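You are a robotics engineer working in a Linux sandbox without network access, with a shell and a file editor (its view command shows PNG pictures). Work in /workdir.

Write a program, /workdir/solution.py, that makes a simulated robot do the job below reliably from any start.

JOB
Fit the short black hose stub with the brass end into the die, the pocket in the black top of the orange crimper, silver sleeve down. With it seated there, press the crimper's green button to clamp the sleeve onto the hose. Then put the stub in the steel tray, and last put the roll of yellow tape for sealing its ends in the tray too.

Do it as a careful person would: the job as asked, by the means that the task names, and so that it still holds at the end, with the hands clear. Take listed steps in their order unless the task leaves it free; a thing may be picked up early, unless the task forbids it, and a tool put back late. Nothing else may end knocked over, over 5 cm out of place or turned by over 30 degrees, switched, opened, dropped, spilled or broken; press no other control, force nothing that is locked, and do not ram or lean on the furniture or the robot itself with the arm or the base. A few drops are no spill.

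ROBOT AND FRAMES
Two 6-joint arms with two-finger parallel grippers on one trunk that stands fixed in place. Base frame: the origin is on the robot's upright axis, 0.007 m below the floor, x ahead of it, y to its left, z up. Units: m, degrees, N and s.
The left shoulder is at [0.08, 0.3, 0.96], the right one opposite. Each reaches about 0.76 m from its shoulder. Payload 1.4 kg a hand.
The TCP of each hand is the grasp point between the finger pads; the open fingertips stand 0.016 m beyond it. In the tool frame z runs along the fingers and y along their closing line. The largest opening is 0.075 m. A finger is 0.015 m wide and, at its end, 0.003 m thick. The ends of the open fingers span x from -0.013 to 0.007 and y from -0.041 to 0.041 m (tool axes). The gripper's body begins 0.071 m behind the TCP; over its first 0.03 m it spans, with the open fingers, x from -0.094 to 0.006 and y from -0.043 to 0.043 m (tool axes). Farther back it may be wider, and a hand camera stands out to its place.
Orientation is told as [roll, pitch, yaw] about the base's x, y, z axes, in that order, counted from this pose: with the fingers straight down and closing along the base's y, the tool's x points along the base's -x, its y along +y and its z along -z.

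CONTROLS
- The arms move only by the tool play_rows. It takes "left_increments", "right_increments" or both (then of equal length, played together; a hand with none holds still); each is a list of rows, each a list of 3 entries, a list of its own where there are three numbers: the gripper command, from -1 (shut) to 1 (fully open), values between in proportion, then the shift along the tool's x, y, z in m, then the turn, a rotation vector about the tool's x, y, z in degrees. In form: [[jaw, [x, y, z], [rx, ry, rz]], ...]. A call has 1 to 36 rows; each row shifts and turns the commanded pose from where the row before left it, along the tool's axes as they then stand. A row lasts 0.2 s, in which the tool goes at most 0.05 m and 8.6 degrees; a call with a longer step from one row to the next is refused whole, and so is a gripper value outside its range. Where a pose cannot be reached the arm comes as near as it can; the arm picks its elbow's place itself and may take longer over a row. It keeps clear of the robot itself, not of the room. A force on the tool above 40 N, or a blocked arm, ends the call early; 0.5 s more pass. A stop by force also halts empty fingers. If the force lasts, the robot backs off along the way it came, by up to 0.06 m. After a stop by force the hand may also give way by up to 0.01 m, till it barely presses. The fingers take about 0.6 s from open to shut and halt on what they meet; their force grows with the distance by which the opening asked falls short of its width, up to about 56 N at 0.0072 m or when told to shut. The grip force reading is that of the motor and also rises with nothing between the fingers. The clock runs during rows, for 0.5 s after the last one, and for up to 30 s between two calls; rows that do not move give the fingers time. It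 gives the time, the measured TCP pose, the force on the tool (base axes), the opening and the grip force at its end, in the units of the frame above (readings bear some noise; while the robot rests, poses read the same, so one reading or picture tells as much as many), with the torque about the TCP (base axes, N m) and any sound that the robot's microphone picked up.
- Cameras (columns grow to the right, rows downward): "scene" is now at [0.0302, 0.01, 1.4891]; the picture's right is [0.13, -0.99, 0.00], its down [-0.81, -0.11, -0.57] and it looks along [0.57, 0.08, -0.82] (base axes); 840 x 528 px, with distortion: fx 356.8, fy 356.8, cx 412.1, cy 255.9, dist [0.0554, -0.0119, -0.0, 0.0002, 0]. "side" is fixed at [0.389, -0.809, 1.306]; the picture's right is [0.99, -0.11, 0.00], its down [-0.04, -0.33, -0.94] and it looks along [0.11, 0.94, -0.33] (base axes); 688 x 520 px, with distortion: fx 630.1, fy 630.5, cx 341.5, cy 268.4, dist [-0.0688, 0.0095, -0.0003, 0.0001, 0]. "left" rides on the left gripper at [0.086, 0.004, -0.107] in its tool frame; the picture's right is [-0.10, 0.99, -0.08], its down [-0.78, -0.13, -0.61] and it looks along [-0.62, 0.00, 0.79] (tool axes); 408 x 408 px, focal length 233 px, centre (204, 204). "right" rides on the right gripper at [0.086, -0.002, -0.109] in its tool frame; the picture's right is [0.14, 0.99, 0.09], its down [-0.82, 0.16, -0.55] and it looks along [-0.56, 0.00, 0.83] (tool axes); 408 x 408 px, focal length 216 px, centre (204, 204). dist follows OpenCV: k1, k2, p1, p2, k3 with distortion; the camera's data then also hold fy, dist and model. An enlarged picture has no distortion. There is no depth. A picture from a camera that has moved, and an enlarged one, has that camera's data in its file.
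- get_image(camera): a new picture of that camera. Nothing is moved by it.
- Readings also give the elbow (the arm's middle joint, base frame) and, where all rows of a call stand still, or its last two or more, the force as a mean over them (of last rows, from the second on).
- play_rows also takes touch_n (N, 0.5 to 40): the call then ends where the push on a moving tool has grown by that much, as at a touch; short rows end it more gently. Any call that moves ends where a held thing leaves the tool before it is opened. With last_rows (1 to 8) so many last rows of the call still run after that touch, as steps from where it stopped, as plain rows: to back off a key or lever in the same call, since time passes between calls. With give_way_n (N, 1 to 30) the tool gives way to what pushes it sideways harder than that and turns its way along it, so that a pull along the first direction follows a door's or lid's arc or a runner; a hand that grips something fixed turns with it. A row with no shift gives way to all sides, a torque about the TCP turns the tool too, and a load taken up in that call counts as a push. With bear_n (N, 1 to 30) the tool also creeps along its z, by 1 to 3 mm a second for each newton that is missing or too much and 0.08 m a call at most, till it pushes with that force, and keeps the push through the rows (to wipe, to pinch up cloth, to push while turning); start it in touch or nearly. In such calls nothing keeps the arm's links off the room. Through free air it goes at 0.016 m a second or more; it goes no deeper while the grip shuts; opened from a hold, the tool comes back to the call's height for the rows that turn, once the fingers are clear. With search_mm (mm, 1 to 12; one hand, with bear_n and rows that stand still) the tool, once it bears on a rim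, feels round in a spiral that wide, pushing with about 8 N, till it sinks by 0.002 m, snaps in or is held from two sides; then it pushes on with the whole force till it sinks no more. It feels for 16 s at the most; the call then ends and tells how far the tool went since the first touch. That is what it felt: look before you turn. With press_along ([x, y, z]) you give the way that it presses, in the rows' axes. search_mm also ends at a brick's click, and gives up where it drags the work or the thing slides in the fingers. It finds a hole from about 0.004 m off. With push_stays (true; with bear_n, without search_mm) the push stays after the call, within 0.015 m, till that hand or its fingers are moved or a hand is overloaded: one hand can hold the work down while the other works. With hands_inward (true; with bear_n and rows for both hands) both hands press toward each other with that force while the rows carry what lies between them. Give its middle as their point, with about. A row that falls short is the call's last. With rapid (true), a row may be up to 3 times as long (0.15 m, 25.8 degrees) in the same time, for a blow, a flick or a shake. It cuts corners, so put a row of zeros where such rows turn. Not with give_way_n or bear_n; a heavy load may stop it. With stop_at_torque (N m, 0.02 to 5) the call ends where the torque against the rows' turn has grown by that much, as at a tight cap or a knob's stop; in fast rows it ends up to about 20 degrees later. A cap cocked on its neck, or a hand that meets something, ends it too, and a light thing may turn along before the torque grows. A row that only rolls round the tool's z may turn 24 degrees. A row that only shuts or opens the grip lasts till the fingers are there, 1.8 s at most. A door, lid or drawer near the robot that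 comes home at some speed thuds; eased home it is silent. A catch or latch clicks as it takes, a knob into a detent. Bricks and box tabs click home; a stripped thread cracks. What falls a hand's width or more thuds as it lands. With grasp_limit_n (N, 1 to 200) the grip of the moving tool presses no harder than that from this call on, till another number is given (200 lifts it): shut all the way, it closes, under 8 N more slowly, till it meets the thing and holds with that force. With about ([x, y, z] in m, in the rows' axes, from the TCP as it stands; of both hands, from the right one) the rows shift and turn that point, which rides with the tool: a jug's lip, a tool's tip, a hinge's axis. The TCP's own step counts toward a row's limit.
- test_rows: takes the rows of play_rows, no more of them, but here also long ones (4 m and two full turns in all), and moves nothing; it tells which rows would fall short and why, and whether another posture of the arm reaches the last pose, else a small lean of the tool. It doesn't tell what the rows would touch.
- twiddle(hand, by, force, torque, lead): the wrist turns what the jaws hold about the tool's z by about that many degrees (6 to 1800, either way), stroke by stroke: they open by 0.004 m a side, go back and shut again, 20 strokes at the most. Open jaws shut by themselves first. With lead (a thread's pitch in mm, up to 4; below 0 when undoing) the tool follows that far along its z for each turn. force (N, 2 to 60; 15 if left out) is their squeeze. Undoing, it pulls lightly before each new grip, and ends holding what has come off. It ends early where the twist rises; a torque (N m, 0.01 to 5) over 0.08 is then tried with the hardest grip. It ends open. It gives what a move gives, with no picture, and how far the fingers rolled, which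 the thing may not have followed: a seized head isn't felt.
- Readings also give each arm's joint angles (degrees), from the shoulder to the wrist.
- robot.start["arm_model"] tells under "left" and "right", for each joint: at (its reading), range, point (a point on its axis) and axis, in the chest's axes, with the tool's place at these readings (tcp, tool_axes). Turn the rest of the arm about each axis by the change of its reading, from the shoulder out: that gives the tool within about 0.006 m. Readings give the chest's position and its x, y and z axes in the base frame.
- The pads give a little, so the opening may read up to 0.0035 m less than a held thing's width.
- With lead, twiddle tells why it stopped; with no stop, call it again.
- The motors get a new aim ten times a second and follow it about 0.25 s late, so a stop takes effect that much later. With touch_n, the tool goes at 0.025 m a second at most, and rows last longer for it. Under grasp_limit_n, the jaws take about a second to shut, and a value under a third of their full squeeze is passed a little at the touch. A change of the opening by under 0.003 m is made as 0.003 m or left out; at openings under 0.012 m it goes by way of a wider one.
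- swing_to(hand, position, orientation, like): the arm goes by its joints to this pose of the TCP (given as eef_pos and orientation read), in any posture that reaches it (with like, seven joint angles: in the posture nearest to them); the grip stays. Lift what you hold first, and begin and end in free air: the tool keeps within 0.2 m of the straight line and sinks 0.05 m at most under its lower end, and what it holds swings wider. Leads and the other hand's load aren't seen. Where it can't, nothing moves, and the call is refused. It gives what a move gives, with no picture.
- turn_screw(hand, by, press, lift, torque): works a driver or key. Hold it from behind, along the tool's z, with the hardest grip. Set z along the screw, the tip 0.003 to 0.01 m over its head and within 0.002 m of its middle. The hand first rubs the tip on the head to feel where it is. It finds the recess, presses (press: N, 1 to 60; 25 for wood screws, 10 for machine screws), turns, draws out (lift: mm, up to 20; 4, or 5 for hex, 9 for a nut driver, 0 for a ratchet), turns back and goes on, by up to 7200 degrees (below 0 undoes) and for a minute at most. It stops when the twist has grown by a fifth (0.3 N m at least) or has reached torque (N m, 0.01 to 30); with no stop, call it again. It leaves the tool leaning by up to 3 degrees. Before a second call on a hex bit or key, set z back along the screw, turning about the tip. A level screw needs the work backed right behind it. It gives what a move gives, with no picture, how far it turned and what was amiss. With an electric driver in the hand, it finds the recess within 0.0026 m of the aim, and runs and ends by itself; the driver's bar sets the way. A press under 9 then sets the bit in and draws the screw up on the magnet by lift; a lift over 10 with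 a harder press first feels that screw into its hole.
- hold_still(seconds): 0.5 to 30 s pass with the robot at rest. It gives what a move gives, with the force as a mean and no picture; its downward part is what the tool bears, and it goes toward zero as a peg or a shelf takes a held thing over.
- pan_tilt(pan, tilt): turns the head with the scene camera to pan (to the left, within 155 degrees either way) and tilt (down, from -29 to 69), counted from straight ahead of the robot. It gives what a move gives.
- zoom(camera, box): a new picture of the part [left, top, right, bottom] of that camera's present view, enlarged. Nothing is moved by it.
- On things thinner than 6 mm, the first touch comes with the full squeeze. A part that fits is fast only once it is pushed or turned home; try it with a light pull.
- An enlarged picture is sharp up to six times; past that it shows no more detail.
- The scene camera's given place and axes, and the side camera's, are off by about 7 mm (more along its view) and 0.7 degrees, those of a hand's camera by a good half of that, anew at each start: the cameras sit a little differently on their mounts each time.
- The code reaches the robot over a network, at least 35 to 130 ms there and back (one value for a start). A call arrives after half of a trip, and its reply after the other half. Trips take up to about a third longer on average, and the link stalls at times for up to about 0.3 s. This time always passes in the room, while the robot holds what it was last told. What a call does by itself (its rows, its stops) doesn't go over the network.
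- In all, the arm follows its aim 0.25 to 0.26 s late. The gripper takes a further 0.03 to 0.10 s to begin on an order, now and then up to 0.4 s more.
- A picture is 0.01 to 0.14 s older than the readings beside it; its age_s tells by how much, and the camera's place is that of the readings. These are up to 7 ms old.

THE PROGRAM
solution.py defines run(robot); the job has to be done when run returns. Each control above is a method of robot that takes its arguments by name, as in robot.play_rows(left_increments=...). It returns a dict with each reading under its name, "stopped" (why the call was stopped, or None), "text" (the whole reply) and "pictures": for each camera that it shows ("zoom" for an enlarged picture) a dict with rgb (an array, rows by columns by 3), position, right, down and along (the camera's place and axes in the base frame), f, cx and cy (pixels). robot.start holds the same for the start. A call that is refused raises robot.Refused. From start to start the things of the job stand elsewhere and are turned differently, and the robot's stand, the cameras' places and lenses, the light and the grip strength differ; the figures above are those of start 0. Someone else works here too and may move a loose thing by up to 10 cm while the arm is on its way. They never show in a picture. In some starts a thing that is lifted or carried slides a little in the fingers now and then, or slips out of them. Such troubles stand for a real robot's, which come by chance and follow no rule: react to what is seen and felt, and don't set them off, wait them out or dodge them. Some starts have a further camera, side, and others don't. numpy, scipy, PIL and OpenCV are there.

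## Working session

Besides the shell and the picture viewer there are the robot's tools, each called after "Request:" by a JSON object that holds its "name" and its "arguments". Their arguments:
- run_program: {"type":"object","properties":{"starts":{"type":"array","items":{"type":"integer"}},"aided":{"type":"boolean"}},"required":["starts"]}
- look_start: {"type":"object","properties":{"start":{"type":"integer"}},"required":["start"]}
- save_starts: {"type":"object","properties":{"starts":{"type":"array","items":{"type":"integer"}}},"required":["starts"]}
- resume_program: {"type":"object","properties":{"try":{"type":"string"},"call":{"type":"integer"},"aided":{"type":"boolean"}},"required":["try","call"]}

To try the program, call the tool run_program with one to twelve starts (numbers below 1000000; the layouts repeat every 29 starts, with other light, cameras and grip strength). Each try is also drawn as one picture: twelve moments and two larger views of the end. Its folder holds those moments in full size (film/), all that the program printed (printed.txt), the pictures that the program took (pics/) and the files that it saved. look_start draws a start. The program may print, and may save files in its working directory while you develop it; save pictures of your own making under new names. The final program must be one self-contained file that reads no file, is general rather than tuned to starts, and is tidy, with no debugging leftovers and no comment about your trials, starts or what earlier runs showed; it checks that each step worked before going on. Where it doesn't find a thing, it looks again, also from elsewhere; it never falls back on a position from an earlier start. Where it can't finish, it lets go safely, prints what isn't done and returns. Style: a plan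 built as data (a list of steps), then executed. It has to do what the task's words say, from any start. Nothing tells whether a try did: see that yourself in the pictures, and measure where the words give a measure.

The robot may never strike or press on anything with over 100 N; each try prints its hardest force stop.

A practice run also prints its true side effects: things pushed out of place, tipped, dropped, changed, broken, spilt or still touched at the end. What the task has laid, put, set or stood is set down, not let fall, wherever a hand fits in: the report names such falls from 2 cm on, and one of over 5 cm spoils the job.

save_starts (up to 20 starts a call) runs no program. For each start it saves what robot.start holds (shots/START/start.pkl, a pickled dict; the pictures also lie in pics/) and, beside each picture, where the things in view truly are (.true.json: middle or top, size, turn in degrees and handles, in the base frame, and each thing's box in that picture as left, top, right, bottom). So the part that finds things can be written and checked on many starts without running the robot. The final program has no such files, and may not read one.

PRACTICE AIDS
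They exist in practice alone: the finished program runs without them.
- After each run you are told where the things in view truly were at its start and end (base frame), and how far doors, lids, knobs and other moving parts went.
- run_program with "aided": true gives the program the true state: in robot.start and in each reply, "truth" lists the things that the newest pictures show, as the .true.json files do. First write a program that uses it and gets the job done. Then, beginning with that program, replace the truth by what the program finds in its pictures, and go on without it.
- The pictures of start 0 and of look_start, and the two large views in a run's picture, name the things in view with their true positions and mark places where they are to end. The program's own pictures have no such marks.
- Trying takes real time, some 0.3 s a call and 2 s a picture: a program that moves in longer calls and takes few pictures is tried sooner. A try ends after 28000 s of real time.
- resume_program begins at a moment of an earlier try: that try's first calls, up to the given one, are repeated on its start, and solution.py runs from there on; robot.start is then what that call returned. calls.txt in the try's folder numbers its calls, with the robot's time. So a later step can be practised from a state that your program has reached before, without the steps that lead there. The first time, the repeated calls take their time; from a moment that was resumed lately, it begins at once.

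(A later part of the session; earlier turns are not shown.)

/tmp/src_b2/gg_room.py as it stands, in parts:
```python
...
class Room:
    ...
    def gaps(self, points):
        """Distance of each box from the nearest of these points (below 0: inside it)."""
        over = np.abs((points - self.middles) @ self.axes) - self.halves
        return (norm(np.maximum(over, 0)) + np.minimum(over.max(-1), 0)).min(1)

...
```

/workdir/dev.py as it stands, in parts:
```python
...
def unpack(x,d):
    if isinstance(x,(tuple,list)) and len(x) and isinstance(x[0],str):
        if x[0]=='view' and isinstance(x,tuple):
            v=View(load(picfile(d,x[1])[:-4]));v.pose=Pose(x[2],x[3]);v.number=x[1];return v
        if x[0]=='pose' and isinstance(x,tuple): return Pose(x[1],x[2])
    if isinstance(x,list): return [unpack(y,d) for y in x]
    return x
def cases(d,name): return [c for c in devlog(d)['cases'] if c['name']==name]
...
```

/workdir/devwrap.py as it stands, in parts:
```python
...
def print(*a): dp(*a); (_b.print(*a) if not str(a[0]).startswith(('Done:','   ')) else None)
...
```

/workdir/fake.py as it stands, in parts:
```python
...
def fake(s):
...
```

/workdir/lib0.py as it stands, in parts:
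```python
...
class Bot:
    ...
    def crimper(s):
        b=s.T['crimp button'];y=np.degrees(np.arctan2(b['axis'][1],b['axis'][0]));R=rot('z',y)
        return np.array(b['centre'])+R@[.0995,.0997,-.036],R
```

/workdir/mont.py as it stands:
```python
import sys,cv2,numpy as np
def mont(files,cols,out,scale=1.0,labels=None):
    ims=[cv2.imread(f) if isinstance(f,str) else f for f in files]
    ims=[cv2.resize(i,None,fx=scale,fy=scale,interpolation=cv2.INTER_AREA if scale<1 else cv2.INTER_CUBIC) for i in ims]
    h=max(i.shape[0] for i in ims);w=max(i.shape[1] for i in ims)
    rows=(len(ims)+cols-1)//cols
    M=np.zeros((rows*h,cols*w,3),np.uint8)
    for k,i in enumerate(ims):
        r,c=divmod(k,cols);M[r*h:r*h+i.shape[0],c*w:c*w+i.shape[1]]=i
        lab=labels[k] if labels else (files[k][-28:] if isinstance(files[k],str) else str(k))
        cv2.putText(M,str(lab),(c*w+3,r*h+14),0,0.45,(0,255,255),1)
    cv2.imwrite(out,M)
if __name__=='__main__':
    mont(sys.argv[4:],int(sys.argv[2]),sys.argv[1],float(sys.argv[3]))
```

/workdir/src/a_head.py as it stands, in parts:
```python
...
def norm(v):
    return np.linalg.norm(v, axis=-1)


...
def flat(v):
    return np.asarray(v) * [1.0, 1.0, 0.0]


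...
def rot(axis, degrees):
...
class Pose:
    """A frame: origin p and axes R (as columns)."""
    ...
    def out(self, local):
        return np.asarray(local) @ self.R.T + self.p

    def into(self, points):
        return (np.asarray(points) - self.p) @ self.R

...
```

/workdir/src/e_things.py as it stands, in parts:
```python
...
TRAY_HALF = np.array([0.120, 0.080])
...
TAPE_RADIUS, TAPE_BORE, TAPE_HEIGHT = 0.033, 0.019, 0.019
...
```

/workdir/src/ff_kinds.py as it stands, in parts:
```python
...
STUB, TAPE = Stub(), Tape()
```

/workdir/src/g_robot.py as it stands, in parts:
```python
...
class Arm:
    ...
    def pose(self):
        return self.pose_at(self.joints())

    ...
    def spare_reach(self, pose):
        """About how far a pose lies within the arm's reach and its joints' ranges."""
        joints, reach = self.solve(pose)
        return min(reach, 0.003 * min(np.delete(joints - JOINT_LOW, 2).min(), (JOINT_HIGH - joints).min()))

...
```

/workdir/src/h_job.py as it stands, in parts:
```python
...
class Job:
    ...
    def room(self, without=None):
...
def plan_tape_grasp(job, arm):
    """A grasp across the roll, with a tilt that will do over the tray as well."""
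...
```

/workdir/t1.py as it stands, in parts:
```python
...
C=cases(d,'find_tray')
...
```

Request:
{"name": "run_program", "arguments": {"starts": [126,127,128,129,130,131,132,133,134]}}

```text
start 126: the program ran to its end; ended at 300 s after 145 calls; force stops 0; side effects: none; picture: runs/029_start126/film.png
truly, at the start (base frame, m): hydraulic hose stub middle [0.549, -0.117, 0.969], turned -84.0 degrees; crimp button middle [0.672, -0.28, 0.924], slid to -0.0 (shut 0.0, open 0.004); parts tray middle [0.56, 0.088, 0.905], turned -82.0 degrees; electrical tape roll middle [0.672, 0.335, 0.897], turned 131.0 degrees; crimper jaw middle [0.777, -0.225, 0.967], slid to 0.0 (shut 0.0, open 0.018); rusty brake rotor middle [0.629, -0.659, 0.906], turned 33.0 degrees
truly, at the end (base frame, m): hydraulic hose stub middle [0.554, 0.072, 0.903], turned -154.0 degrees; crimp button middle [0.672, -0.28, 0.924], slid to -0.0 (shut 0.0, open 0.004); parts tray middle [0.559, 0.088, 0.905], turned -82.0 degrees; electrical tape roll middle [0.749, 0.31, 0.897], turned 131.0 degrees
truly, parts that move: crimp button slides from 0 (shut) to 4 (open) mm: -0 at the start, -0 to 4 on the way, -0 at the end; crimper jaw slides from 0 (shut) to 18 (open) mm: 0 at the start, 0 to 14.2 on the way, 0.7 at the end; drill chuck turns from 0 (shut) to 360 (open) degrees: 0 at the start, 0 to 0 on the way, 0 at the end; drill quill slides from 0 (shut) to 85 (open) mm: -0 at the start, -0 to -0 on the way, -0 at the end; drill press switch turns from 0 (shut) to 90 (open) degrees: 0 at the start, 0 to 0 on the way, 0 at the end
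Could not pick up the tape: the roll is no longer where it was.
Could not pick up the tape: the roll is out of reach.
Could not pick up the tape: the roll is out of reach.
Could not pick up the tape: the roll is out of reach.
Could not pick up the tape: the roll is out of reach.
Could not pick up the tape: the roll is out of reach.
Could not pick up the tape: the roll is out of reach.
Not done: pick up the tape; lay the tape in the tray; see that the tape is in the tray; clear the hands.
calls 145 time 213.6

start 127: the program ran to its end; ended at 239 s after 149 calls; force stops 0; side effects: none; picture: runs/029_start127/film.png
truly, at the start (base frame, m): hydraulic hose stub middle [0.424, -0.011, 0.962], turned -74.0 degrees; crimper die top [0.663, -0.047, 0.941], turned -86.0 degrees; crimp button middle [0.571, -0.154, 0.917], slid to -0.0 (shut 0.0, open 0.004); parts tray middle [0.459, 0.246, 0.899], turned -3.0 degrees; electrical tape roll middle [0.363, 0.478, 0.891], turned -151.0 degrees; rusty brake rotor middle [0.575, -0.481, 0.899], turned 138.0 degrees; wheel spacer middle [0.604, 0.421, 0.889], turned 64.0 degrees; drill chuck middle [0.556, 0.647, 1.173], turned to 0.0 degrees (shut 0.0, open 360.0); crimper jaw middle [0.666, -0.082, 0.96], slid to 0.0 (shut 0.0, open 0.018); drill press switch middle [0.494, 0.643, 1.351], turned to -0.0 degrees (shut 0.0, open 90.0)
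truly, at the end (base frame, m): hydraulic hose stub middle [0.423, 0.246, 0.897], turned -52.0 degrees; crimp button middle [0.571, -0.154, 0.917], slid to -0.0 (shut 0.0, open 0.004); parts tray middle [0.458, 0.247, 0.899], turned -3.0 degrees; electrical tape roll middle [0.515, 0.235, 0.895], turned 174.0 degrees; drill chuck middle [0.556, 0.647, 1.173], turned to 0.0 degrees (shut 0.0, open 360.0); drill press switch middle [0.494, 0.643, 1.351], turned to -0.0 degrees (shut 0.0, open 90.0); rusty brake rotor middle [0.575, -0.481, 0.899], turned 138.0 degrees; drill quill middle [0.556, 0.647, 1.296], slid to -0.0 (shut 0.0, open 0.085); wheel spacer middle [0.604, 0.421, 0.889], turned 64.0 degrees
truly, parts that move: crimp button slides from 0 (shut) to 4 (open) mm: -0 at the start, -0 to 4 on the way, -0 at the end; drill chuck turns from 0 (shut) to 360 (open) degrees: 0 at the start, 0 to 0 on the way, 0 at the end; crimper jaw slides from 0 (shut) to 18 (open) mm: 0 at the start, 0 to 14.2 on the way, 0.7 at the end; drill press switch turns from 0 (shut) to 90 (open) degrees: -0 at the start, -0 to -0 on the way, -0 at the end; drill quill slides from 0 (shut) to 85 (open) mm: -0 at the start, -0 to -0 on the way, -0 at the end; drill feed lever turns from 0 (shut) to 85 (open) degrees: -0 at the start, -0 to -0 on the way, -0 at the end
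calls 149 time 237.9

start 128: the program ran to its end; ended at 274 s after 162 calls; force stops 0; side effects: none; picture: runs/029_start128/film.png
truly, at the start (base frame, m): hydraulic hose stub middle [0.466, -0.06, 0.969], turned -95.0 degrees; crimp button middle [0.588, -0.229, 0.924], slid to -0.0 (shut 0.0, open 0.004); parts tray middle [0.526, 0.207, 0.906], turned 165.0 degrees; electrical tape roll middle [0.581, 0.385, 0.898], turned -24.0 degrees; rusty brake rotor middle [0.514, -0.635, 0.906], turned 130.0 degrees; crimper jaw middle [0.693, -0.173, 0.967], slid to 0.0 (shut 0.0, open 0.018); wheel spacer middle [0.74, 0.31, 0.896], turned 36.0 degrees
truly, at the end (base frame, m): hydraulic hose stub middle [0.511, 0.232, 0.904], turned -115.0 degrees; crimp button middle [0.588, -0.229, 0.924], slid to -0.0 (shut 0.0, open 0.004); parts tray middle [0.526, 0.206, 0.906], turned 165.0 degrees; electrical tape roll middle [0.466, 0.2, 0.902], turned 40.0 degrees; rusty brake rotor middle [0.514, -0.635, 0.906], turned 130.0 degrees
truly, parts that move: crimp button slides from 0 (shut) to 4 (open) mm: -0 at the start, -0 to 4 on the way, -0 at the end; crimper jaw slides from 0 (shut) to 18 (open) mm: 0 at the start, 0 to 13.4 on the way, 0.7 at the end; drill chuck turns from 0 (shut) to 360 (open) degrees: 0 at the start, 0 to 0 on the way, 0 at the end; drill press switch turns from 0 (shut) to 90 (open) degrees: 0 at the start, 0 to 0 on the way, 0 at the end; drill quill slides from 0 (shut) to 85 (open) mm: -0 at the start, -0 to -0 on the way, -0 at the end
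Could not pick up the tape: the roll is no longer where it was.
calls 162 time 273.1

start 129: the program ran to its end; ended at 256 s after 170 calls; force stops 0; side effects: none; picture: runs/029_start129/film.png
truly, at the start (base frame, m): hydraulic hose stub middle [0.493, -0.034, 0.954], turned -78.0 degrees; crimper die top [0.739, -0.067, 0.933], turned -84.0 degrees; crimp button middle [0.65, -0.177, 0.909], slid to -0.0 (shut 0.0, open 0.004); parts tray middle [0.508, 0.185, 0.891], turned 94.0 degrees; electrical tape roll middle [0.456, 0.39, 0.883], turned 11.0 degrees; rusty brake rotor middle [0.608, -0.546, 0.891], turned 54.0 degrees; wheel spacer middle [0.702, 0.388, 0.881], turned 109.0 degrees; crimper jaw middle [0.742, -0.101, 0.952], slid to 0.0 (shut 0.0, open 0.018)
truly, at the end (base frame, m): hydraulic hose stub middle [0.514, 0.164, 0.889], turned -143.0 degrees; crimp button middle [0.65, -0.177, 0.909], slid to -0.0 (shut 0.0, open 0.004); parts tray middle [0.508, 0.186, 0.891], turned 94.0 degrees; electrical tape roll middle [0.527, 0.239, 0.887], turned 3.0 degrees; drill chuck middle [0.605, 0.623, 1.165], turned to 0.0 degrees (shut 0.0, open 360.0); drill press switch middle [0.543, 0.616, 1.343], turned to 0.0 degrees (shut 0.0, open 90.0); drill quill middle [0.605, 0.623, 1.288], slid to -0.0 (shut 0.0, open 0.085); rusty brake rotor middle [0.608, -0.546, 0.891], turned 54.0 degrees
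truly, parts that move: crimp button slides from 0 (shut) to 4 (open) mm: -0 at the start, -0 to 4 on the way, -0 at the end; crimper jaw slides from 0 (shut) to 18 (open) mm: 0 at the start, 0 to 13.9 on the way, 0.6 at the end; drill chuck turns from 0 (shut) to 360 (open) degrees: 0 at the start, 0 to 0 on the way, 0 at the end; drill press switch turns from 0 (shut) to 90 (open) degrees: 0 at the start, 0 to 0 on the way, 0 at the end; drill quill slides from 0 (shut) to 85 (open) mm: -0 at the start, -0 to -0 on the way, -0 at the end; drill feed lever turns from 0 (shut) to 85 (open) degrees: -0 at the start, -0 to -0 on the way, -0 at the end
calls 170 time 254.8

start 130: the program ran to its end; ended at 227 s after 162 calls; force stops 0; side effects: none; picture: runs/029_start130/film.png
truly, at the start (base frame, m): hydraulic hose stub middle [0.485, -0.098, 0.963], turned -97.0 degrees; crimp button middle [0.617, -0.262, 0.918], slid to -0.0 (shut 0.0, open 0.004); parts tray middle [0.522, 0.094, 0.899], turned 80.0 degrees; electrical tape roll middle [0.464, 0.308, 0.891], turned -130.0 degrees; wheel spacer middle [0.754, 0.355, 0.89], turned 138.0 degrees; crimper jaw middle [0.719, -0.201, 0.961], slid to 0.0 (shut 0.0, open 0.018); rusty brake rotor middle [0.517, -0.691, 0.9], turned 127.0 degrees
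truly, at the end (base frame, m): hydraulic hose stub middle [0.497, 0.073, 0.897], turned -167.0 degrees; crimp button middle [0.617, -0.262, 0.918], slid to -0.0 (shut 0.0, open 0.004); parts tray middle [0.52, 0.095, 0.899], turned 79.0 degrees; electrical tape roll middle [0.543, 0.137, 0.895], turned -145.0 degrees; rusty brake rotor middle [0.517, -0.691, 0.9], turned 127.0 degrees
truly, parts that move: crimp button slides from 0 (shut) to 4 (open) mm: -0 at the start, -0 to 4 on the way, -0 at the end; crimper jaw slides from 0 (shut) to 18 (open) mm: 0 at the start, 0 to 14.1 on the way, 0.7 at the end; drill press switch turns from 0 (shut) to 90 (open) degrees: 0 at the start, 0 to 0 on the way, 0 at the end; drill chuck turns from 0 (shut) to 360 (open) degrees: 0 at the start, 0 to 0 on the way, 0 at the end; drill quill slides from 0 (shut) to 85 (open) mm: -0 at the start, -0 to -0 on the way, -0 at the end; drill feed lever turns from 0 (shut) to 85 (open) degrees: -0 at the start, -0 to -0 on the way, -0 at the end
calls 162 time 225.8

start 131: the program ran to its end; ended at 227 s after 150 calls; force stops 0; side effects: none; picture: runs/029_start131/film.png
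truly, at the start (base frame, m): hydraulic hose stub middle [0.473, -0.106, 0.959], turned -103.0 degrees; crimp button middle [0.599, -0.271, 0.914], slid to -0.0 (shut 0.0, open 0.004); parts tray middle [0.518, 0.093, 0.895], turned 77.0 degrees; electrical tape roll middle [0.523, 0.336, 0.887], turned 68.0 degrees; wheel spacer middle [0.745, 0.262, 0.886], turned 68.0 degrees; crimper jaw middle [0.703, -0.213, 0.957], slid to 0.0 (shut 0.0, open 0.018); rusty brake rotor middle [0.514, -0.7, 0.896], turned 124.0 degrees
truly, at the end (base frame, m): hydraulic hose stub middle [0.498, 0.074, 0.893], turned -165.0 degrees; crimp button middle [0.599, -0.271, 0.914], slid to -0.0 (shut 0.0, open 0.004); parts tray middle [0.52, 0.097, 0.895], turned 77.0 degrees; electrical tape roll middle [0.544, 0.145, 0.891], turned 54.0 degrees; rusty brake rotor middle [0.514, -0.7, 0.896], turned 124.0 degrees; drill press switch middle [0.637, 0.528, 1.348], turned to 0.0 degrees (shut 0.0, open 90.0); drill chuck middle [0.699, 0.524, 1.17], turned to 0.0 degrees (shut 0.0, open 360.0)
truly, parts that move: crimp button slides from 0 (shut) to 4 (open) mm: -0 at the start, -0 to 4 on the way, -0 at the end; crimper jaw slides from 0 (shut) to 18 (open) mm: 0 at the start, 0 to 14.2 on the way, 0.7 at the end; drill press switch turns from 0 (shut) to 90 (open) degrees: 0 at the start, 0 to 0 on the way, 0 at the end; drill chuck turns from 0 (shut) to 360 (open) degrees: 0 at the start, 0 to 0 on the way, 0 at the end; drill quill slides from 0 (shut) to 85 (open) mm: -0 at the start, -0 to -0 on the way, -0 at the end; drill feed lever turns from 0 (shut) to 85 (open) degrees: -0 at the start, -0 to -0 on the way, -0 at the end
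calls 150 time 225.7

start 132: the program ran to its end; ended at 233 s after 147 calls; force stops 0; side effects: none; picture: runs/029_start132/film.png
truly, at the start (base frame, m): hydraulic hose stub middle [0.477, -0.027, 0.961], turned -93.0 degrees; crimper die top [0.712, -0.094, 0.94], turned -93.0 degrees; crimp button middle [0.608, -0.189, 0.916], slid to -0.0 (shut 0.0, open 0.004); parts tray middle [0.526, 0.209, 0.898], turned 0.0 degrees; electrical tape roll middle [0.479, 0.359, 0.89], turned -139.0 degrees; rusty brake rotor middle [0.561, -0.509, 0.898], turned 53.0 degrees; wheel spacer middle [0.709, 0.336, 0.888], turned 115.0 degrees; crimper jaw middle [0.711, -0.128, 0.959], slid to 0.0 (shut 0.0, open 0.018)
truly, at the end (base frame, m): hydraulic hose stub middle [0.519, 0.248, 0.896], turned 74.0 degrees; crimp button middle [0.608, -0.189, 0.916], slid to -0.0 (shut 0.0, open 0.004); parts tray middle [0.526, 0.209, 0.898], turned 0.0 degrees; electrical tape roll middle [0.46, 0.191, 0.894], turned -167.0 degrees; rusty brake rotor middle [0.561, -0.509, 0.898], turned 53.0 degrees; drill press switch middle [0.623, 0.611, 1.35], turned to 0.0 degrees (shut 0.0, open 90.0)
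truly, parts that move: crimp button slides from 0 (shut) to 4 (open) mm: -0 at the start, -0 to 4 on the way, -0 at the end; crimper jaw slides from 0 (shut) to 18 (open) mm: 0 at the start, 0 to 13.5 on the way, 0.6 at the end; drill press switch turns from 0 (shut) to 90 (open) degrees: 0 at the start, 0 to 0 on the way, 0 at the end; drill chuck turns from 0 (shut) to 360 (open) degrees: 0 at the start, 0 to 0 on the way, 0 at the end
calls 147 time 231.4

start 133: the program ran to its end; ended at 240 s after 159 calls; force stops 0; side effects: none; picture: runs/029_start133/film.png
truly, at the start (base frame, m): hydraulic hose stub middle [0.43, -0.107, 0.97], turned -87.0 degrees; crimp button middle [0.563, -0.273, 0.925], slid to -0.0 (shut 0.0, open 0.004); parts tray middle [0.484, 0.087, 0.906], turned 85.0 degrees; electrical tape roll middle [0.434, 0.341, 0.898], turned -168.0 degrees; wheel spacer middle [0.656, 0.317, 0.897], turned 142.0 degrees; crimper jaw middle [0.666, -0.213, 0.968], slid to 0.0 (shut 0.0, open 0.018); rusty brake rotor middle [0.513, -0.631, 0.907], turned 74.0 degrees
truly, at the end (base frame, m): hydraulic hose stub middle [0.464, 0.06, 0.905], turned -165.0 degrees; crimp button middle [0.563, -0.273, 0.925], slid to -0.0 (shut 0.0, open 0.004); parts tray middle [0.483, 0.088, 0.906], turned 85.0 degrees; electrical tape roll middle [0.506, 0.128, 0.902], turned -172.0 degrees; rusty brake rotor middle [0.513, -0.631, 0.907], turned 74.0 degrees; drill chuck middle [0.649, 0.524, 1.181], turned to 0.0 degrees (shut 0.0, open 360.0); drill press switch middle [0.587, 0.527, 1.359], turned to 0.0 degrees (shut 0.0, open 90.0); drill quill middle [0.649, 0.524, 1.304], slid to -0.0 (shut 0.0, open 0.085)
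truly, parts that move: crimp button slides from 0 (shut) to 4 (open) mm: -0 at the start, -0 to 4 on the way, -0 at the end; crimper jaw slides from 0 (shut) to 18 (open) mm: 0 at the start, 0 to 14.2 on the way, 0.7 at the end; drill chuck turns from 0 (shut) to 360 (open) degrees: 0 at the start, 0 to 0 on the way, 0 at the end; drill press switch turns from 0 (shut) to 90 (open) degrees: 0 at the start, 0 to 0 on the way, 0 at the end; drill quill slides from 0 (shut) to 85 (open) mm: -0 at the start, -0 to -0 on the way, -0 at the end; drill feed lever turns from 0 (shut) to 85 (open) degrees: -0 at the start, -0 to -0 on the way, -0 at the end
Could not pick up the tape: the roll is no longer where it was.
calls 159 time 238.7

start 134: the program ran to its end; ended at 219 s after 148 calls; force stops 0; side effects: none; picture: runs/029_start134/film.png
truly, at the start (base frame, m): hydraulic hose stub middle [0.441, 0.012, 0.969], turned -84.0 degrees; crimper die top [0.683, -0.03, 0.948], turned -86.0 degrees; crimp button middle [0.59, -0.136, 0.924], slid to -0.0 (shut 0.0, open 0.004); parts tray middle [0.422, 0.196, 0.905], turned 85.0 degrees; electrical tape roll middle [0.442, 0.396, 0.897], turned -19.0 degrees; rusty brake rotor middle [0.605, -0.526, 0.906], turned 58.0 degrees; wheel spacer middle [0.624, 0.434, 0.896], turned 113.0 degrees; drill chuck middle [0.578, 0.665, 1.18], turned to 0.0 degrees (shut 0.0, open 360.0)
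truly, at the end (base frame, m): hydraulic hose stub middle [0.429, 0.167, 0.903], turned -149.0 degrees; crimper die top [0.683, -0.03, 0.948], turned -86.0 degrees; crimp button middle [0.59, -0.136, 0.924], slid to -0.0 (shut 0.0, open 0.004); parts tray middle [0.422, 0.196, 0.905], turned 85.0 degrees; electrical tape roll middle [0.448, 0.245, 0.901], turned -44.0 degrees; drill chuck middle [0.578, 0.665, 1.18], turned to 0.0 degrees (shut 0.0, open 360.0); drill quill middle [0.578, 0.665, 1.303], slid to -0.0 (shut 0.0, open 0.085); rusty brake rotor middle [0.605, -0.526, 0.906], turned 58.0 degrees; wheel spacer middle [0.624, 0.434, 0.896], turned 113.0 degrees
truly, parts that move: crimp button slides from 0 (shut) to 4 (open) mm: -0 at the start, -0 to 4 on the way, -0 at the end; drill chuck turns from 0 (shut) to 360 (open) degrees: 0 at the start, 0 to 0 on the way, 0 at the end; drill quill slides from 0 (shut) to 85 (open) mm: -0 at the start, -0 to -0 on the way, -0 at the end; crimper jaw slides from 0 (shut) to 18 (open) mm: 0 at the start, 0 to 13.5 on the way, 0.6 at the end; drill press switch turns from 0 (shut) to 90 (open) degrees: 0 at the start, 0 to 0 on the way, 0 at the end
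calls 148 time 217.7
```

View /workdir/runs/029_start126/film.png

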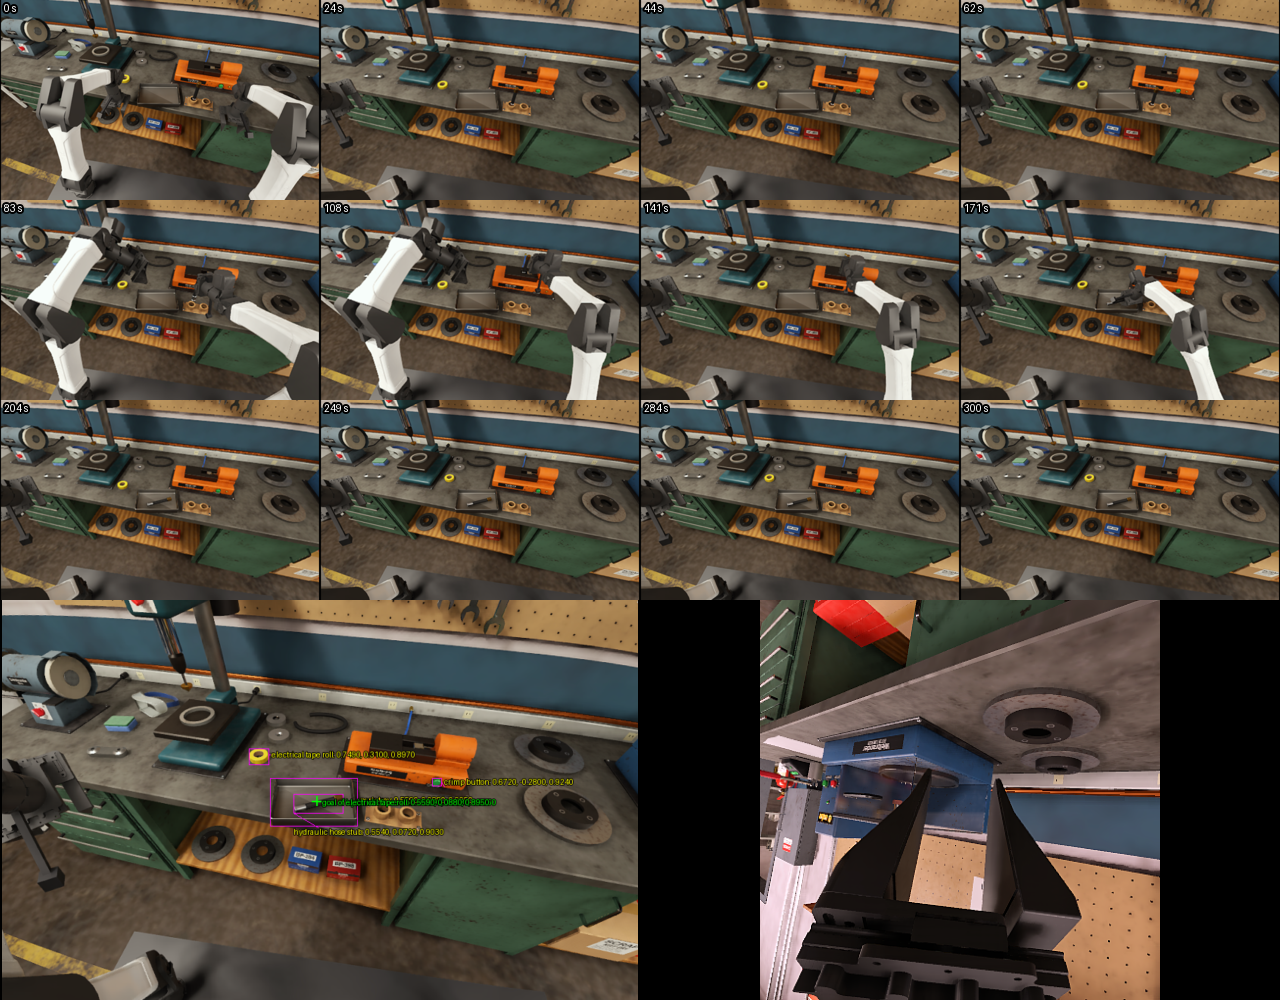

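```bash
cd /workdir && cat devwrap.py dev.py fake.py; cat runs/029_start126/printed.txt | tail -60 | cut -c1-200
```

```text
# ======================= development wrapper (not part of the final program)
import pickle, time as _time, traceback as _tb
np.set_printoptions(precision=1, suppress=True, linewidth=200)
import builtins as _b
_out=open('dev.txt','w')
def dp(*a): _b.print(*a,file=_out,flush=True)
def print(*a): dp(*a); (_b.print(*a) if not str(a[0]).startswith(('Done:','   ')) else None)
class D:
    log=[]; n=0; depth=0; truth={}; job=None; cases=[]; robot=None
def _strip(r): return {k:v for k,v in r.items() if k!='pictures'}
_call=Link.call
def _logcall(self,control,**a):
    try: r=_call(self,control,**a)
    except Trouble as e: print('REFUSED',e); raise
    D.n+=1
    for p in (r.get('pictures') or {}).values(): p['number']=D.n
    for t in r.get('truth') or []: D.truth[t['name']]=t
    D.log.append((D.n,control,a,_strip(r)))
    tx=r.get('text','')
    if r.get('stopped') or 'out of reach' in tx: print(f'   !! call {D.n} {control}:',r.get('stopped'),tx.split('time_s')[0][:300].replace('\n',' '))
    for line in tx.split('\n'):
        if 'sound' in line.lower() or 'heard' in line.lower(): print(f'   ~~ call {D.n}',line[:200])
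    return r
Link.call=_logcall
_vinit=View.__init__
def _vi(self,p): _vinit(self,p); self.number=p.get('number',0)
View.__init__=_vi
_jinit=Job.__init__
def _ji(self,robot):
    _jinit(self,robot); D.job=self
    for t in robot.start.get('truth') or []: D.truth[t['name']]=t
    D.first=dict(D.truth)
Job.__init__=_ji
def _tc():
    T=D.first if 'crimp button' in D.first else D.truth
    if 'crimp button' not in T: return None
    if 'crimp button' not in D.first: D.first=dict(D.truth)
    b=T['crimp button'];y=bearing(b['axis'])
    if 'crimper jaw' in T: y=(y+bearing(np.array(T['crimper jaw']['centre'])-b['centre'])-bearing([.0995,.0653]))/2
    R=rot('z',y);P=Pose(np.array(b['centre'])+R@[.0995,.0997,-.036],R)
    d=D.truth.get('crimper die')
    if d and 'top' in d: P.p[:2]=d['top'][:2]
    return P
def W(name):
    c=_tc()
    if c is None or name not in D.truth or D.job.crimper is None: return np.full(3,np.nan)
    return D.job.crimper.out(c.into(D.truth[name].get('centre',D.truth[name].get('top',[np.nan]*3))))
def _pack(x):
    if isinstance(x,View): return ('view',x.number,x.pose.p,x.pose.R)
    if isinstance(x,Pose): return ('pose',x.p,x.R)
    if isinstance(x,(list,tuple)): return [_pack(y) for y in x]
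    return x
def _wrap(name,report):
    if name not in globals(): return
    f=globals()[name]
    def g(*a,**k):
        if D.depth: return f(*a,**k)
        before=_pack(a);t=_time.process_time();D.depth=1
        try: r=f(*a,**k)
        finally: D.depth=0
        t=_time.process_time()-t
        D.cases.append(dict(name=name,args=before,kw=k,result=_pack(r),n=D.n,crimper=_pack(D.job.crimper),truth={n:(W(n),dict(D.truth[n])) for n in D.truth}))
        print(f'   [{D.n}] {name} {t:.1f}s',report(r,*a));return r
    globals()[name]=g
NSTUB,NTRAY,NTAPE='hydraulic hose stub','parts tray','electrical tape roll'
def _rs(r,*a):
    if r is None: return None
    s=r[0] if isinstance(r,tuple) else r
    if s is None: return r
    return f"score {np.round(r[1],2).tolist() if isinstance(r,tuple) else ''} foot {D.job.crimper.into(s.p)*1e3} lean {lean_of(s):.1f} (true {D.truth.get(NSTUB,{}).get('tilt')}) err {(along_stub(s,.075)-W(NSTUB))*1e3}"
def _rt(name):
    def f(r,*a):
        if r is None or r[0] is None: return r
        p=r[0].p if isinstance(r[0],Pose) else r[0]
        return f"score {np.round(r[1],2)} at {p*1e3} err {(p-W(name))*1e3}"+(f" yaw {bearing(r[0].R[:,0]):.0f}/{D.truth.get(name,{}).get('yaw')}" if isinstance(r[0],Pose) else '')
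    return f
_wrap('fit_mount',lambda r,v,o:f'{r[1]:.2f} {(r[0].p-v.pose.p)*1e3}')
_wrap('align_to_crimper',lambda r,*a:f'{r:.2f}')
_wrap('fit_stub',_rs);_wrap('find_stub',_rs);_wrap('stub_likenesses',lambda r,*a:len(r));_wrap('jaw_travel',lambda r,*a:f"{r*1e3:.1f} true {D.truth.get('crimper jaw',{}).get('now')} tip {(D.job.crimper.into(D.job.right.pose().out(SHUT_TIP))-BUTTON_FACE)*1e3} F {D.job.link.state['right_force']}");_wrap('find_drill_press',lambda r,*a:r and (r[0]*1e3,r[1]*1e3))
for _n in('find_tray','fit_tray'): _wrap(_n,_rt(NTRAY))
for _n in('find_tape','fit_tape'): _wrap(_n,_rt(NTAPE))
STUB.fit=fit_stub;TAPE.fit=fit_tape
_sl=see_load
def see_load(arm):
    r=_sl(arm);print(f'   [{D.n}] slid {r*1e3:.1f} mid',arm.load.out(arm.kind.shape).mean(0)*1e3,'axis',arm.load.R[:,2]*100,'open',arm.opening());return r
def _rp(r,arm,room,shapes,*a):
    if r is None: return None
    z=r.R[:,2]
    return f"{arm.hand} pitch {np.degrees(np.arccos(-z[2])):.0f} q {arm.solve(r)[0]} reach {arm.spare_reach(r)*1e3:.0f} leeway {np.sort(room.leeway(shapes,r))[:3]}"
_cp=choose_pose
def choose_pose(*a):
    t=_time.process_time();r=_cp(*a);print(f'   [{D.n}] choose_pose {_time.process_time()-t:.1f}s',_rp(r.pose,*a),'cost %.1f'%r.cost);return r
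_lg=let_go
def let_go(job,arm,*a):
    n=NTAPE if arm.kind is TAPE else NSTUB;print("     offset",arm.offset_at_die*1e3,"q2 %.0f"%arm.joints()[2])
    print(f'   [{D.n}] let_go lag',(arm.pose().p-arm.aimed().p)*1e3,'F',D.job.link.state[arm.hand+'_force'],'true height',(W(n)[2]-D.job.bench)*1e3,'tilt',D.truth.get(n,{}).get('tilt'));p=W(n);_lg(job,arm,*a);print('     moved',(W(n)-p)*1e3)
_gr=Arm.grip
def _grip(self,o,*a):
    lag=(self.pose().p-self.aimed().p)*1e3;r=_gr(self,o,*a)
    if o==0: print(f'   [{D.n}] grip {r} lag',lag)
    return r
Arm.grip=_grip
_run=run
def run(robot):
    D.robot=robot
    try: _run(robot)
    finally:
        pickle.dump(dict(log=D.log,cases=D.cases,start=_strip(robot.start)),open('dev.pkl','wb'))
        print('calls',D.n,'time',D.job.link.state['time_s'])
import glob,pickle,json,sys,time
for _f in sorted(glob.glob('/workdir/src/*.py')): exec(compile(open(_f).read(),_f,'exec'))
from mont import mont
np.set_printoptions(precision=4,suppress=True,linewidth=170)
def load(f):
    p={k:(np.array(v) if isinstance(v,list) else v) for k,v in json.load(open(f+'.json')).items()};p['rgb']=cv2.imread(f+'.png')[...,::-1].copy();return p
def truth(s):
    T={}
    for f in glob.glob(f'shots/{s%29}/pics/*.true.json'):
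        for x in json.load(open(f))['things']: T[x['name']]=x
    return T
def true_crimper(s):
    T=truth(s);b=T['crimp button'];y=bearing(b['axis'])
    if 'crimper jaw' in T: y=(y+bearing(np.array(T['crimper jaw']['centre'])-b['centre'])-bearing([.0995,.0653]))/2
    R=rot('z',y);return Pose(np.array(b['centre'])+R@[.0995,.0997,-.036],R)
def logs(r): return pickle.load(open(sorted(glob.glob(f'runs/{r:03d}_*/log.pkl'))[-1],'rb'))
def bgr(v): return np.ascontiguousarray(v.rgb[...,::-1].astype(np.uint8))
def dots(im,px,c=(0,255,0),r=1):
    for p in np.reshape(px,(-1,2)):
        if np.all(np.abs(p)<5000): cv2.circle(im,(int(round(p[0]*8)),int(round(p[1]*8))),int(r*8),c,-1,cv2.LINE_AA,3)
    return im
def readpose(st,h): return Pose(st[h+'_eef_pos'],Rotation.from_euler('xyz',st[h+'_orientation'],degrees=True).as_matrix()@FINGERS_DOWN)
def alllogs(r):
    for f in sorted(glob.glob(f'runs/{r:03d}_*/log.pkl')): yield int(f.split('start')[1].split('/')[0].split('_')[0]),pickle.load(open(f,'rb'))

def rundirs(r): return sorted(glob.glob(f'runs/{r:03d}_*'),key=lambda d:int(d.split('start')[1].split('_')[0]))
import functools
@functools.lru_cache(64)
def devlog(d): return pickle.load(open(d+'/dev.pkl','rb'))
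def unpack(x,d):
    if isinstance(x,(tuple,list)) and len(x) and isinstance(x[0],str):
        if x[0]=='view' and isinstance(x,tuple):
            v=View(load(picfile(d,x[1])[:-4]));v.pose=Pose(x[2],x[3]);v.number=x[1];return v
        if x[0]=='pose' and isinstance(x,tuple): return Pose(x[1],x[2])
    if isinstance(x,list): return [unpack(y,d) for y in x]
    return x
def cases(d,name): return [c for c in devlog(d)['cases'] if c['name']==name]
def snaps(runs,tag):
    for r in runs:
        for d in rundirs(r):
            for c in cases(d,'snap'):
                if c['args'][0]==tag: yield d,unpack(c['args'][1],d),unpack(c['crimper'],d),c['truth']
NSTUB,NTRAY,NTAPE='hydraulic hose stub','parts tray','electrical tape roll'

def picfile(d,n):
    N=[e[0] for e in devlog(d)['log'] if e[1] in('zoom','get_image')]
    F=sorted((f for f in glob.glob(d+'/pics/*.png') if '/000_' not in f),key=lambda f:int(f.split('/')[-1].split('_')[0]))
    return F[N.index(n)]
def draw_stub(im,v,s,c=(0,255,0)):
    side=unit(np.cross(s.R[:,2],v.pose.p-s.p))
    L=[(0,SLEEVE_RADIUS),(SLEEVE_END,SLEEVE_RADIUS),(SLEEVE_END,HOSE_RADIUS),(BRASS_START,HOSE_RADIUS),(BRASS_START,BRASS_RADIUS),(STUB_LENGTH,BRASS_RADIUS)]
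    P=[along_stub(s,l)+side*r for l,r in L]+[along_stub(s,l)-side*r for l,r in L[::-1]]
    cv2.polylines(im,[(np.clip(v.pixels(np.array(P)),-3000,3000)*8).astype(np.int32)],True,c,1,cv2.LINE_AA,3);dots(im,v.pixels(along_stub(s,.14)),(0,0,255),2);return im
def sq(im):
    return im if im.shape[1]<500 else cv2.resize(im[:,156:684],(408,408),interpolation=cv2.INTER_AREA)
def showcases(d,name,ns=None,draw=True):
    A=[]
    for c in cases(d,name):
        if ns and c['n'] not in ns: continue
        a=unpack(c['args'],d);r=unpack(c['result'],d)
        for v in (a[0] if isinstance(a[0],list) else [x for x in a if isinstance(x,View)]):
            im=bgr(v)
            if draw and 'stub' in name: draw_stub(im,v,r[0])
            if draw and 'tape' in name and r[0]: dots(im,v.pixels(r[0].out(TAPE.shape)))
            if draw and 'tray' in name: cv2.polylines(im,[v.pixels(r[0].out(square(UP*TRAY_RIM,np.r_[TRAY_HALF,0]))).astype(np.int32)],True,(0,255,0),1)
            im=sq(im);cv2.putText(im,str(c['n']),(360,14),0,.45,(0,255,255));A.append(im)
    return A
def last(): return sorted(glob.glob('runs/*'))[-1]
def trace(d,h,a,b):
    for n,c,args,r in devlog(d)['log']:
        if a<=n<=b:
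            rows=args.get(h+'_increments')
            s=np.sum([x[1] for x in rows],0)*1e3 if rows else None
            if h+'_eef_pos' in r: print(n,c[:5],len(rows) if rows else '',None if s is None else np.round(readpose(r,h).R@s,1),'pos',np.round(np.array(r[h+'_eef_pos'])*1e3,1),'q',r[h+'_joint angles'],'F',r[h+'_force'],r[h+'_gripper_width'])
def cmds(d,h):
    L=devlog(d);st=L['start'];base=flat(st['arm_model'][h]['point'][0])+st['chest position']
    C=readpose(st,h)
    for n,c,args,r in L['log']:
        rows=args.get(h+'_increments')
        if rows:
            Q=[]
            for _,s,t in rows: C=Pose(C.out(s),C.R@turn(t));Q.append(inverse(C.shifted(-base))[0])
            if r['stopped'] or 'out of reach' in r['text']: C=readpose(r,h)
            yield n,np.array(Q),inverse(readpose(r,h).shifted(-base))[0],r
class Plot:
    def __init__(s,xl,yl,title='',size=(520,420),gx=None,gy=None):
        s.xl,s.yl,s.size=xl,yl,size;s.im=np.full((size[1],size[0],3),255,np.uint8)
        for x in (gx if gx is not None else np.linspace(*xl,6)):
            a=s.px(x,yl[0]);cv2.line(s.im,a,s.px(x,yl[1]),(220,)*3);cv2.putText(s.im,'%.3g'%x,(a[0]+2,a[1]-4),0,.4,(0,0,0))
        for y in (gy if gy is not None else np.linspace(*yl,7)):
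            a=s.px(xl[0],y);cv2.line(s.im,a,s.px(xl[1],y),(220,)*3);cv2.putText(s.im,'%.3g'%y,(a[0]+2,a[1]-4),0,.4,(0,0,0))
        cv2.putText(s.im,str(title),(200,16),0,.5,(0,0,0))
    def px(s,x,y): return int((x-s.xl[0])/(s.xl[1]-s.xl[0])*(s.size[0]-1)),int((s.yl[1]-y)/(s.yl[1]-s.yl[0])*(s.size[1]-1))
    def dots(s,X,Y,c,r=2):
        for x,y in zip(X,Y): cv2.circle(s.im,s.px(x,y),r,c,-1)
def moves(d,name,tol=.0015):
    p=None
    for n,c,a,r in devlog(d)['log']:
        for t in r.get('truth') or []:
            if t['name']==name:
                q=np.array(t['centre'])
                if p is not None and norm(q-p)>tol: print(d,n,c,[k[:5] for k in a if 'incr' in k],(q-p)*1e3);p=q
                if p is None:p=q
exec(open('dev.py').read())
np.set_printoptions(precision=2,suppress=True,linewidth=170)
class FR:
    def __init__(s,st): s.start=st
def fake(s):
    job=Job(FR(pickle.load(open(f'shots/{s}/start.pkl','rb'))));T=truth(s)
    for r in(8,10):
        for d in glob.glob(f'runs/{r:03d}_start{s}'):
            for e in devlog(d)['log'][:30]:
                for t in e[3].get('truth') or []: T.setdefault(t['name'],t)
    job.crimper=true_crimper(s);b=job.bench
    job.tray=Pose([*T[NTRAY]['centre'][:2],b],rot('z',T[NTRAY]['yaw']));job.lying[TAPE]=Pose([*T[NTAPE]['centre'][:2],b],np.eye(3))
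    job.holder=Pose([*T[NSTUB]['centre'][:2],b],job.crimper.R);job.drill_press=(np.array([-.19,.585,0]),np.array([.2,.82,.15]));job.T=T
    return job
def hold(arm,pitch=80,level=.103,beyond=0.):
    ax=tool_axes(pitch,0);arm.load=Pose(UP*level-beyond*ax[:,2],ax).inverse();arm.kind=STUB;arm.link.state[arm.hand+'_gripper_width']=.017
Could not pick up the tape: the roll is no longer where it was.
Could not pick up the tape: the roll is out of reach.
Could not pick up the tape: the roll is out of reach.
Could not pick up the tape: the roll is out of reach.
Could not pick up the tape: the roll is out of reach.
Could not pick up the tape: the roll is out of reach.
Could not pick up the tape: the roll is out of reach.
Not done: pick up the tape; lay the tape in the tray; see that the tape is in the tray; clear the hands.
calls 145 time 213.6
```

```bash
cd /workdir && ls shots | sort -n | tr '\n' ' '; cat > t18.py <<'EOF'
exec(open('fake.py').read())
for s in range(29):
    try: job=fake(s)
    except Exception as e: print(s,'no',repr(e)[:50]);continue
    t=job.lying[TAPE].p
    print(s,'tape',t*1e3,'dist %.0f'%(norm(flat(t-job.left.base))*1e3),'crimper frame',job.crimper.into(t)[:2]*1e3,'tray',job.crimper.into(job.tray.p)[:2]*1e3,'spacer',job.crimper.into(job.T['wheel spacer']['centre'])[:2]*1e3 if 'wheel spacer' in job.T else None)
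print(job.left.base)
job=fake(10)
for x in np.arange(.68,.76,.01):
    job.lying[TAPE]=Pose([x,.31,job.bench],np.eye(3));c=plan_tape_grasp(job,job.left);print(round(x,2),c.cost, None if c.pose is None else (job.left.spare_reach(c.pose),np.degrees(np.arccos(-c.pose.R[2,2]))))
EOF
python3 t18.py
```

```text
0 1 2 3 4 5 6 7 8 9 10 11 12 13 14 15 16 17 18 29 31 39 40 42 60 68 89 0 tape [514. 281. 887.] dist 454 crimper frame [-233.23  468.14] tray [-235.36  313.43] spacer [ 24.22 413.38]
1 tape [484. 388. 889.] dist 433 crimper frame [-176.76  448.84] tray [-233.18  248.5 ] spacer [-36.31 506.02]
2 tape [540. 239. 878.] dist 484 crimper frame [-233.41  472.49] tray [-214.54  288.3 ] spacer [-18.41 497.  ]
3 tape [431. 418. 872.] dist 389 crimper frame [-268.16  539.66] tray [-252.18  241.15] spacer [ 20.16 437.05]
4 tape [514. 402. 870.] dist 466 crimper frame [-200.05  498.69] tray [-212.6   242.96] spacer [-10.9  523.44]
5 tape [462. 322. 885.] dist 403 crimper frame [-273.58  462.35] tray [-231.81  255.38] spacer [ 29.38 524.59]
6 tape [545. 385. 874.] dist 492 crimper frame [-171.73  478.05] tray [-221.52  298.54] spacer [-13.69 480.47]
7 tape [512. 280. 886.] dist 452 crimper frame [-215.6   483.56] tray [-244.42  264.49] spacer [  5.99 433.89]
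8 tape [445. 351. 870.] dist 388 crimper frame [-242.8   457.25] tray [-226.02  250.29] spacer [ 13.22 496.87]
9 tape [471. 437. 879.] dist 433 crimper frame [-211.34  516.66] tray [-180.41  298.71] spacer [-37.03 489.79]
10 tape [672. 335. 888.] dist 613 crimper frame [-157.23  512.58] tray [-245.55  256.16] spacer [ 58.04 466.59]
11 tape [363. 478. 881.] dist 352 crimper frame [-263.55  545.11] tray [-183.73  307.05] spacer [-27.04 471.67]
12 tape [581. 385. 888.] dist 528 crimper frame [-164.86  510.85] tray [-202.68  328.43] spacer [  0.55 451.31]
13 tape [456. 390. 873.] dist 406 crimper frame [-229.99  485.19] tray [-200.84  275.72] spacer [ 14.3  456.16]
14 tape [464. 308. 882.] dist 404 crimper frame [-278.48  462.68] tray [-210.73  251.57] spacer [  9.06 522.93]
15 tape [523. 336. 878.] dist 464 crimper frame [-221.33  499.78] tray [-207.88  257.11] spacer [  5.64 442.84]
16 tape [479. 359. 880.] dist 423 crimper frame [-254.66  441.48] tray [-200.51  293.9 ] spacer [-23.82 429.54]
17 tape [434. 341. 889.] dist 376 crimper frame [-263.04  506.02] tray [-198.74  255.25] spacer [-40.04 494.62]
18 tape [442. 396. 888.] dist 394 crimper frame [-215.37  440.21] tray [-247.31  241.77] spacer [-31.42 467.24]
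19 no FileNotFoundError(2, 'No such file or directory')
20 no FileNotFoundError(2, 'No such file or directory')
21 no FileNotFoundError(2, 'No such file or directory')
22 no FileNotFoundError(2, 'No such file or directory')
23 no FileNotFoundError(2, 'No such file or directory')
24 no FileNotFoundError(2, 'No such file or directory')
25 no FileNotFoundError(2, 'No such file or directory')
26 no FileNotFoundError(2, 'No such file or directory')
27 no FileNotFoundError(2, 'No such file or directory')
28 no FileNotFoundError(2, 'No such file or directory')
[0.06 0.3  0.96]
0.68 0.48389435743519027 (np.float64(0.0214683843246275), np.float64(41.257968603909404))
0.69 0.9301772293308066 (np.float64(0.015589286294989901), np.float64(42.111767570144494))
0.7 1.7102011379580242 (np.float64(0.010297965621805405), np.float64(43.11645385341001))
0.71 3.3822092333188816 (np.float64(0.007234339128357581), np.float64(44.67007779235142))
0.72 6.981550573079952 (np.float64(0.00466183208801163), np.float64(46.36893461170926))
0.73 14.179086603968486 (np.float64(0.0020525130578565864), np.float64(48.09098507026718))
0.74 inf None
0.75 inf None
```

```bash
cd /workdir && cat > t19.py <<'EOF'
exec(open('dev.py').read())
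np.set_printoptions(precision=0)
seen=set()
for d in sorted(glob.glob('runs/*')):
    s=int(d.split('start')[1].split('_')[0])
    try: C=cases(d,'find_tape');Y=cases(d,'find_tray')
    except Exception: continue
    if len(C)<3 or s in seen: continue
    try:
        cr=unpack(C[0]['crimper'],d);P=[unpack(c['result'],d)[0].p for c in C];tr=[unpack(c['result'],d)[0] for c in Y]
    except Exception: continue
    if norm(P[2]-P[1])>.02 and norm(P[2]-P[1])<.11:
        seen.add(s)
        gap=norm(np.maximum(np.abs(tr[0].into(P[2])[:2])-TRAY_HALF,0))-TAPE_RADIUS
        print(s,cr.into(P[1])[:2]*1e3,'->',cr.into(P[2])[:2]*1e3,'by %.0f'%(norm(P[2]-P[1])*1e3),'gap to tray %.0f'%(gap*1e3),'tray moved %.0f'%(max(norm(t.p-tr[0].p) for t in tr)*1e3))
EOF
python3 t19.py
```

```text
2 [-233.  474.] -> [-264.  430.] by 54 gap to tray 35 tray moved 88
15 [-222.  501.] -> [-183.  460.] by 57 gap to tray 55 tray moved 0
7 [-215.  486.] -> [-146.  466.] by 72 gap to tray 69 tray moved 2
116 [-233.  470.] -> [-146.  474.] by 87 gap to tray 51 tray moved 0
119 [-267.  541.] -> [-265.  480.] by 62 gap to tray 81 tray moved 2
120 [-202.  500.] -> [-137.  500.] by 65 gap to tray 101 tray moved 0
121 [-274.  463.] -> [-216.  487.] by 63 gap to tray 80 tray moved 3
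126 [-159.  515.] -> [-79. 496.] by 81 gap to tray 130 tray moved 0
128 [-167.  512.] -> [-97. 463.] by 86 gap to tray 40 tray moved 0
133 [-264.  508.] -> [-204.  430.] by 98 gap to tray 25 tray moved 4
```

```bash
cd /workdir && cat > t20.py <<'EOF'
exec(open('fake.py').read())
np.set_printoptions(precision=0)
for d in sorted(glob.glob('runs/*')):
    try: Y=[unpack(c['result'],d) for c in cases(d,'find_tray')]
    except Exception: continue
    if Y and isinstance(Y[0][0],Pose) and max(norm(t.p-Y[0][0].p) for t,_ in Y)>.012: print(d,[(int(norm(t.p-Y[0][0].p)*1e3),round(float(s),2)) for t,s in Y])
rng=np.random.default_rng(0);n=0;bad=0
for s in range(19):
    job=fake(s);t0=job.lying[TAPE].p;k=0
    while k<7:
        p=t0+rot('z',rng.uniform(0,360))@[rng.uniform(.05,.1),0,0];T=Pose(p,np.eye(3))
        g=job.room(TAPE).gaps(T.out(TAPE.shape)).min()
        if g<.008 or job.crimper.into(p)[0]<-.3: continue
        k+=1;job.lying[TAPE]=T;c=plan_tape_grasp(job,job.left);n+=1
        if c.cost>4: print(s,job.crimper.into(p)[:2]*1e3,'dist %.0f gap %.0f cost %.1f right %.1f'%(norm(flat(p-job.left.base))*1e3,g*1e3,c.cost,plan_tape_grasp(job,job.right).cost),flush=True)
print(n)
EOF
time python3 t20.py
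```

```text
runs/017_start2 [(0, 0.64), (5, 0.43), (87, 0.36), (4, 0.36), (47, 0.38), (57, 0.36), (1, 0.43), (0, 0.63), (0, 0.62), (0, 0.62), (2, 0.59), (0, 0.61)]
runs/022_start39 [(0, 0.64), (404, 0.57)]
runs/027_start88 [(0, 0.64), (17, 0.63), (17, 0.64), (0, 0.63), (6, 0.64), (6, 0.65), (6, 0.65), (6, 0.63), (6, 0.63), (25, 0.63), (6, 0.65)]
runs/027_start92 [(0, 0.73), (0, 0.73), (0, 0.73), (0, 0.73), (0, 0.73), (0, 0.73), (21, 0.72), (21, 0.72), (21, 0.71)]
10 [-68. 518.] dist 702 gap 35 cost inf right inf
133
real	4m42.318s
user	4m41.767s
sys	0m0.229s
```

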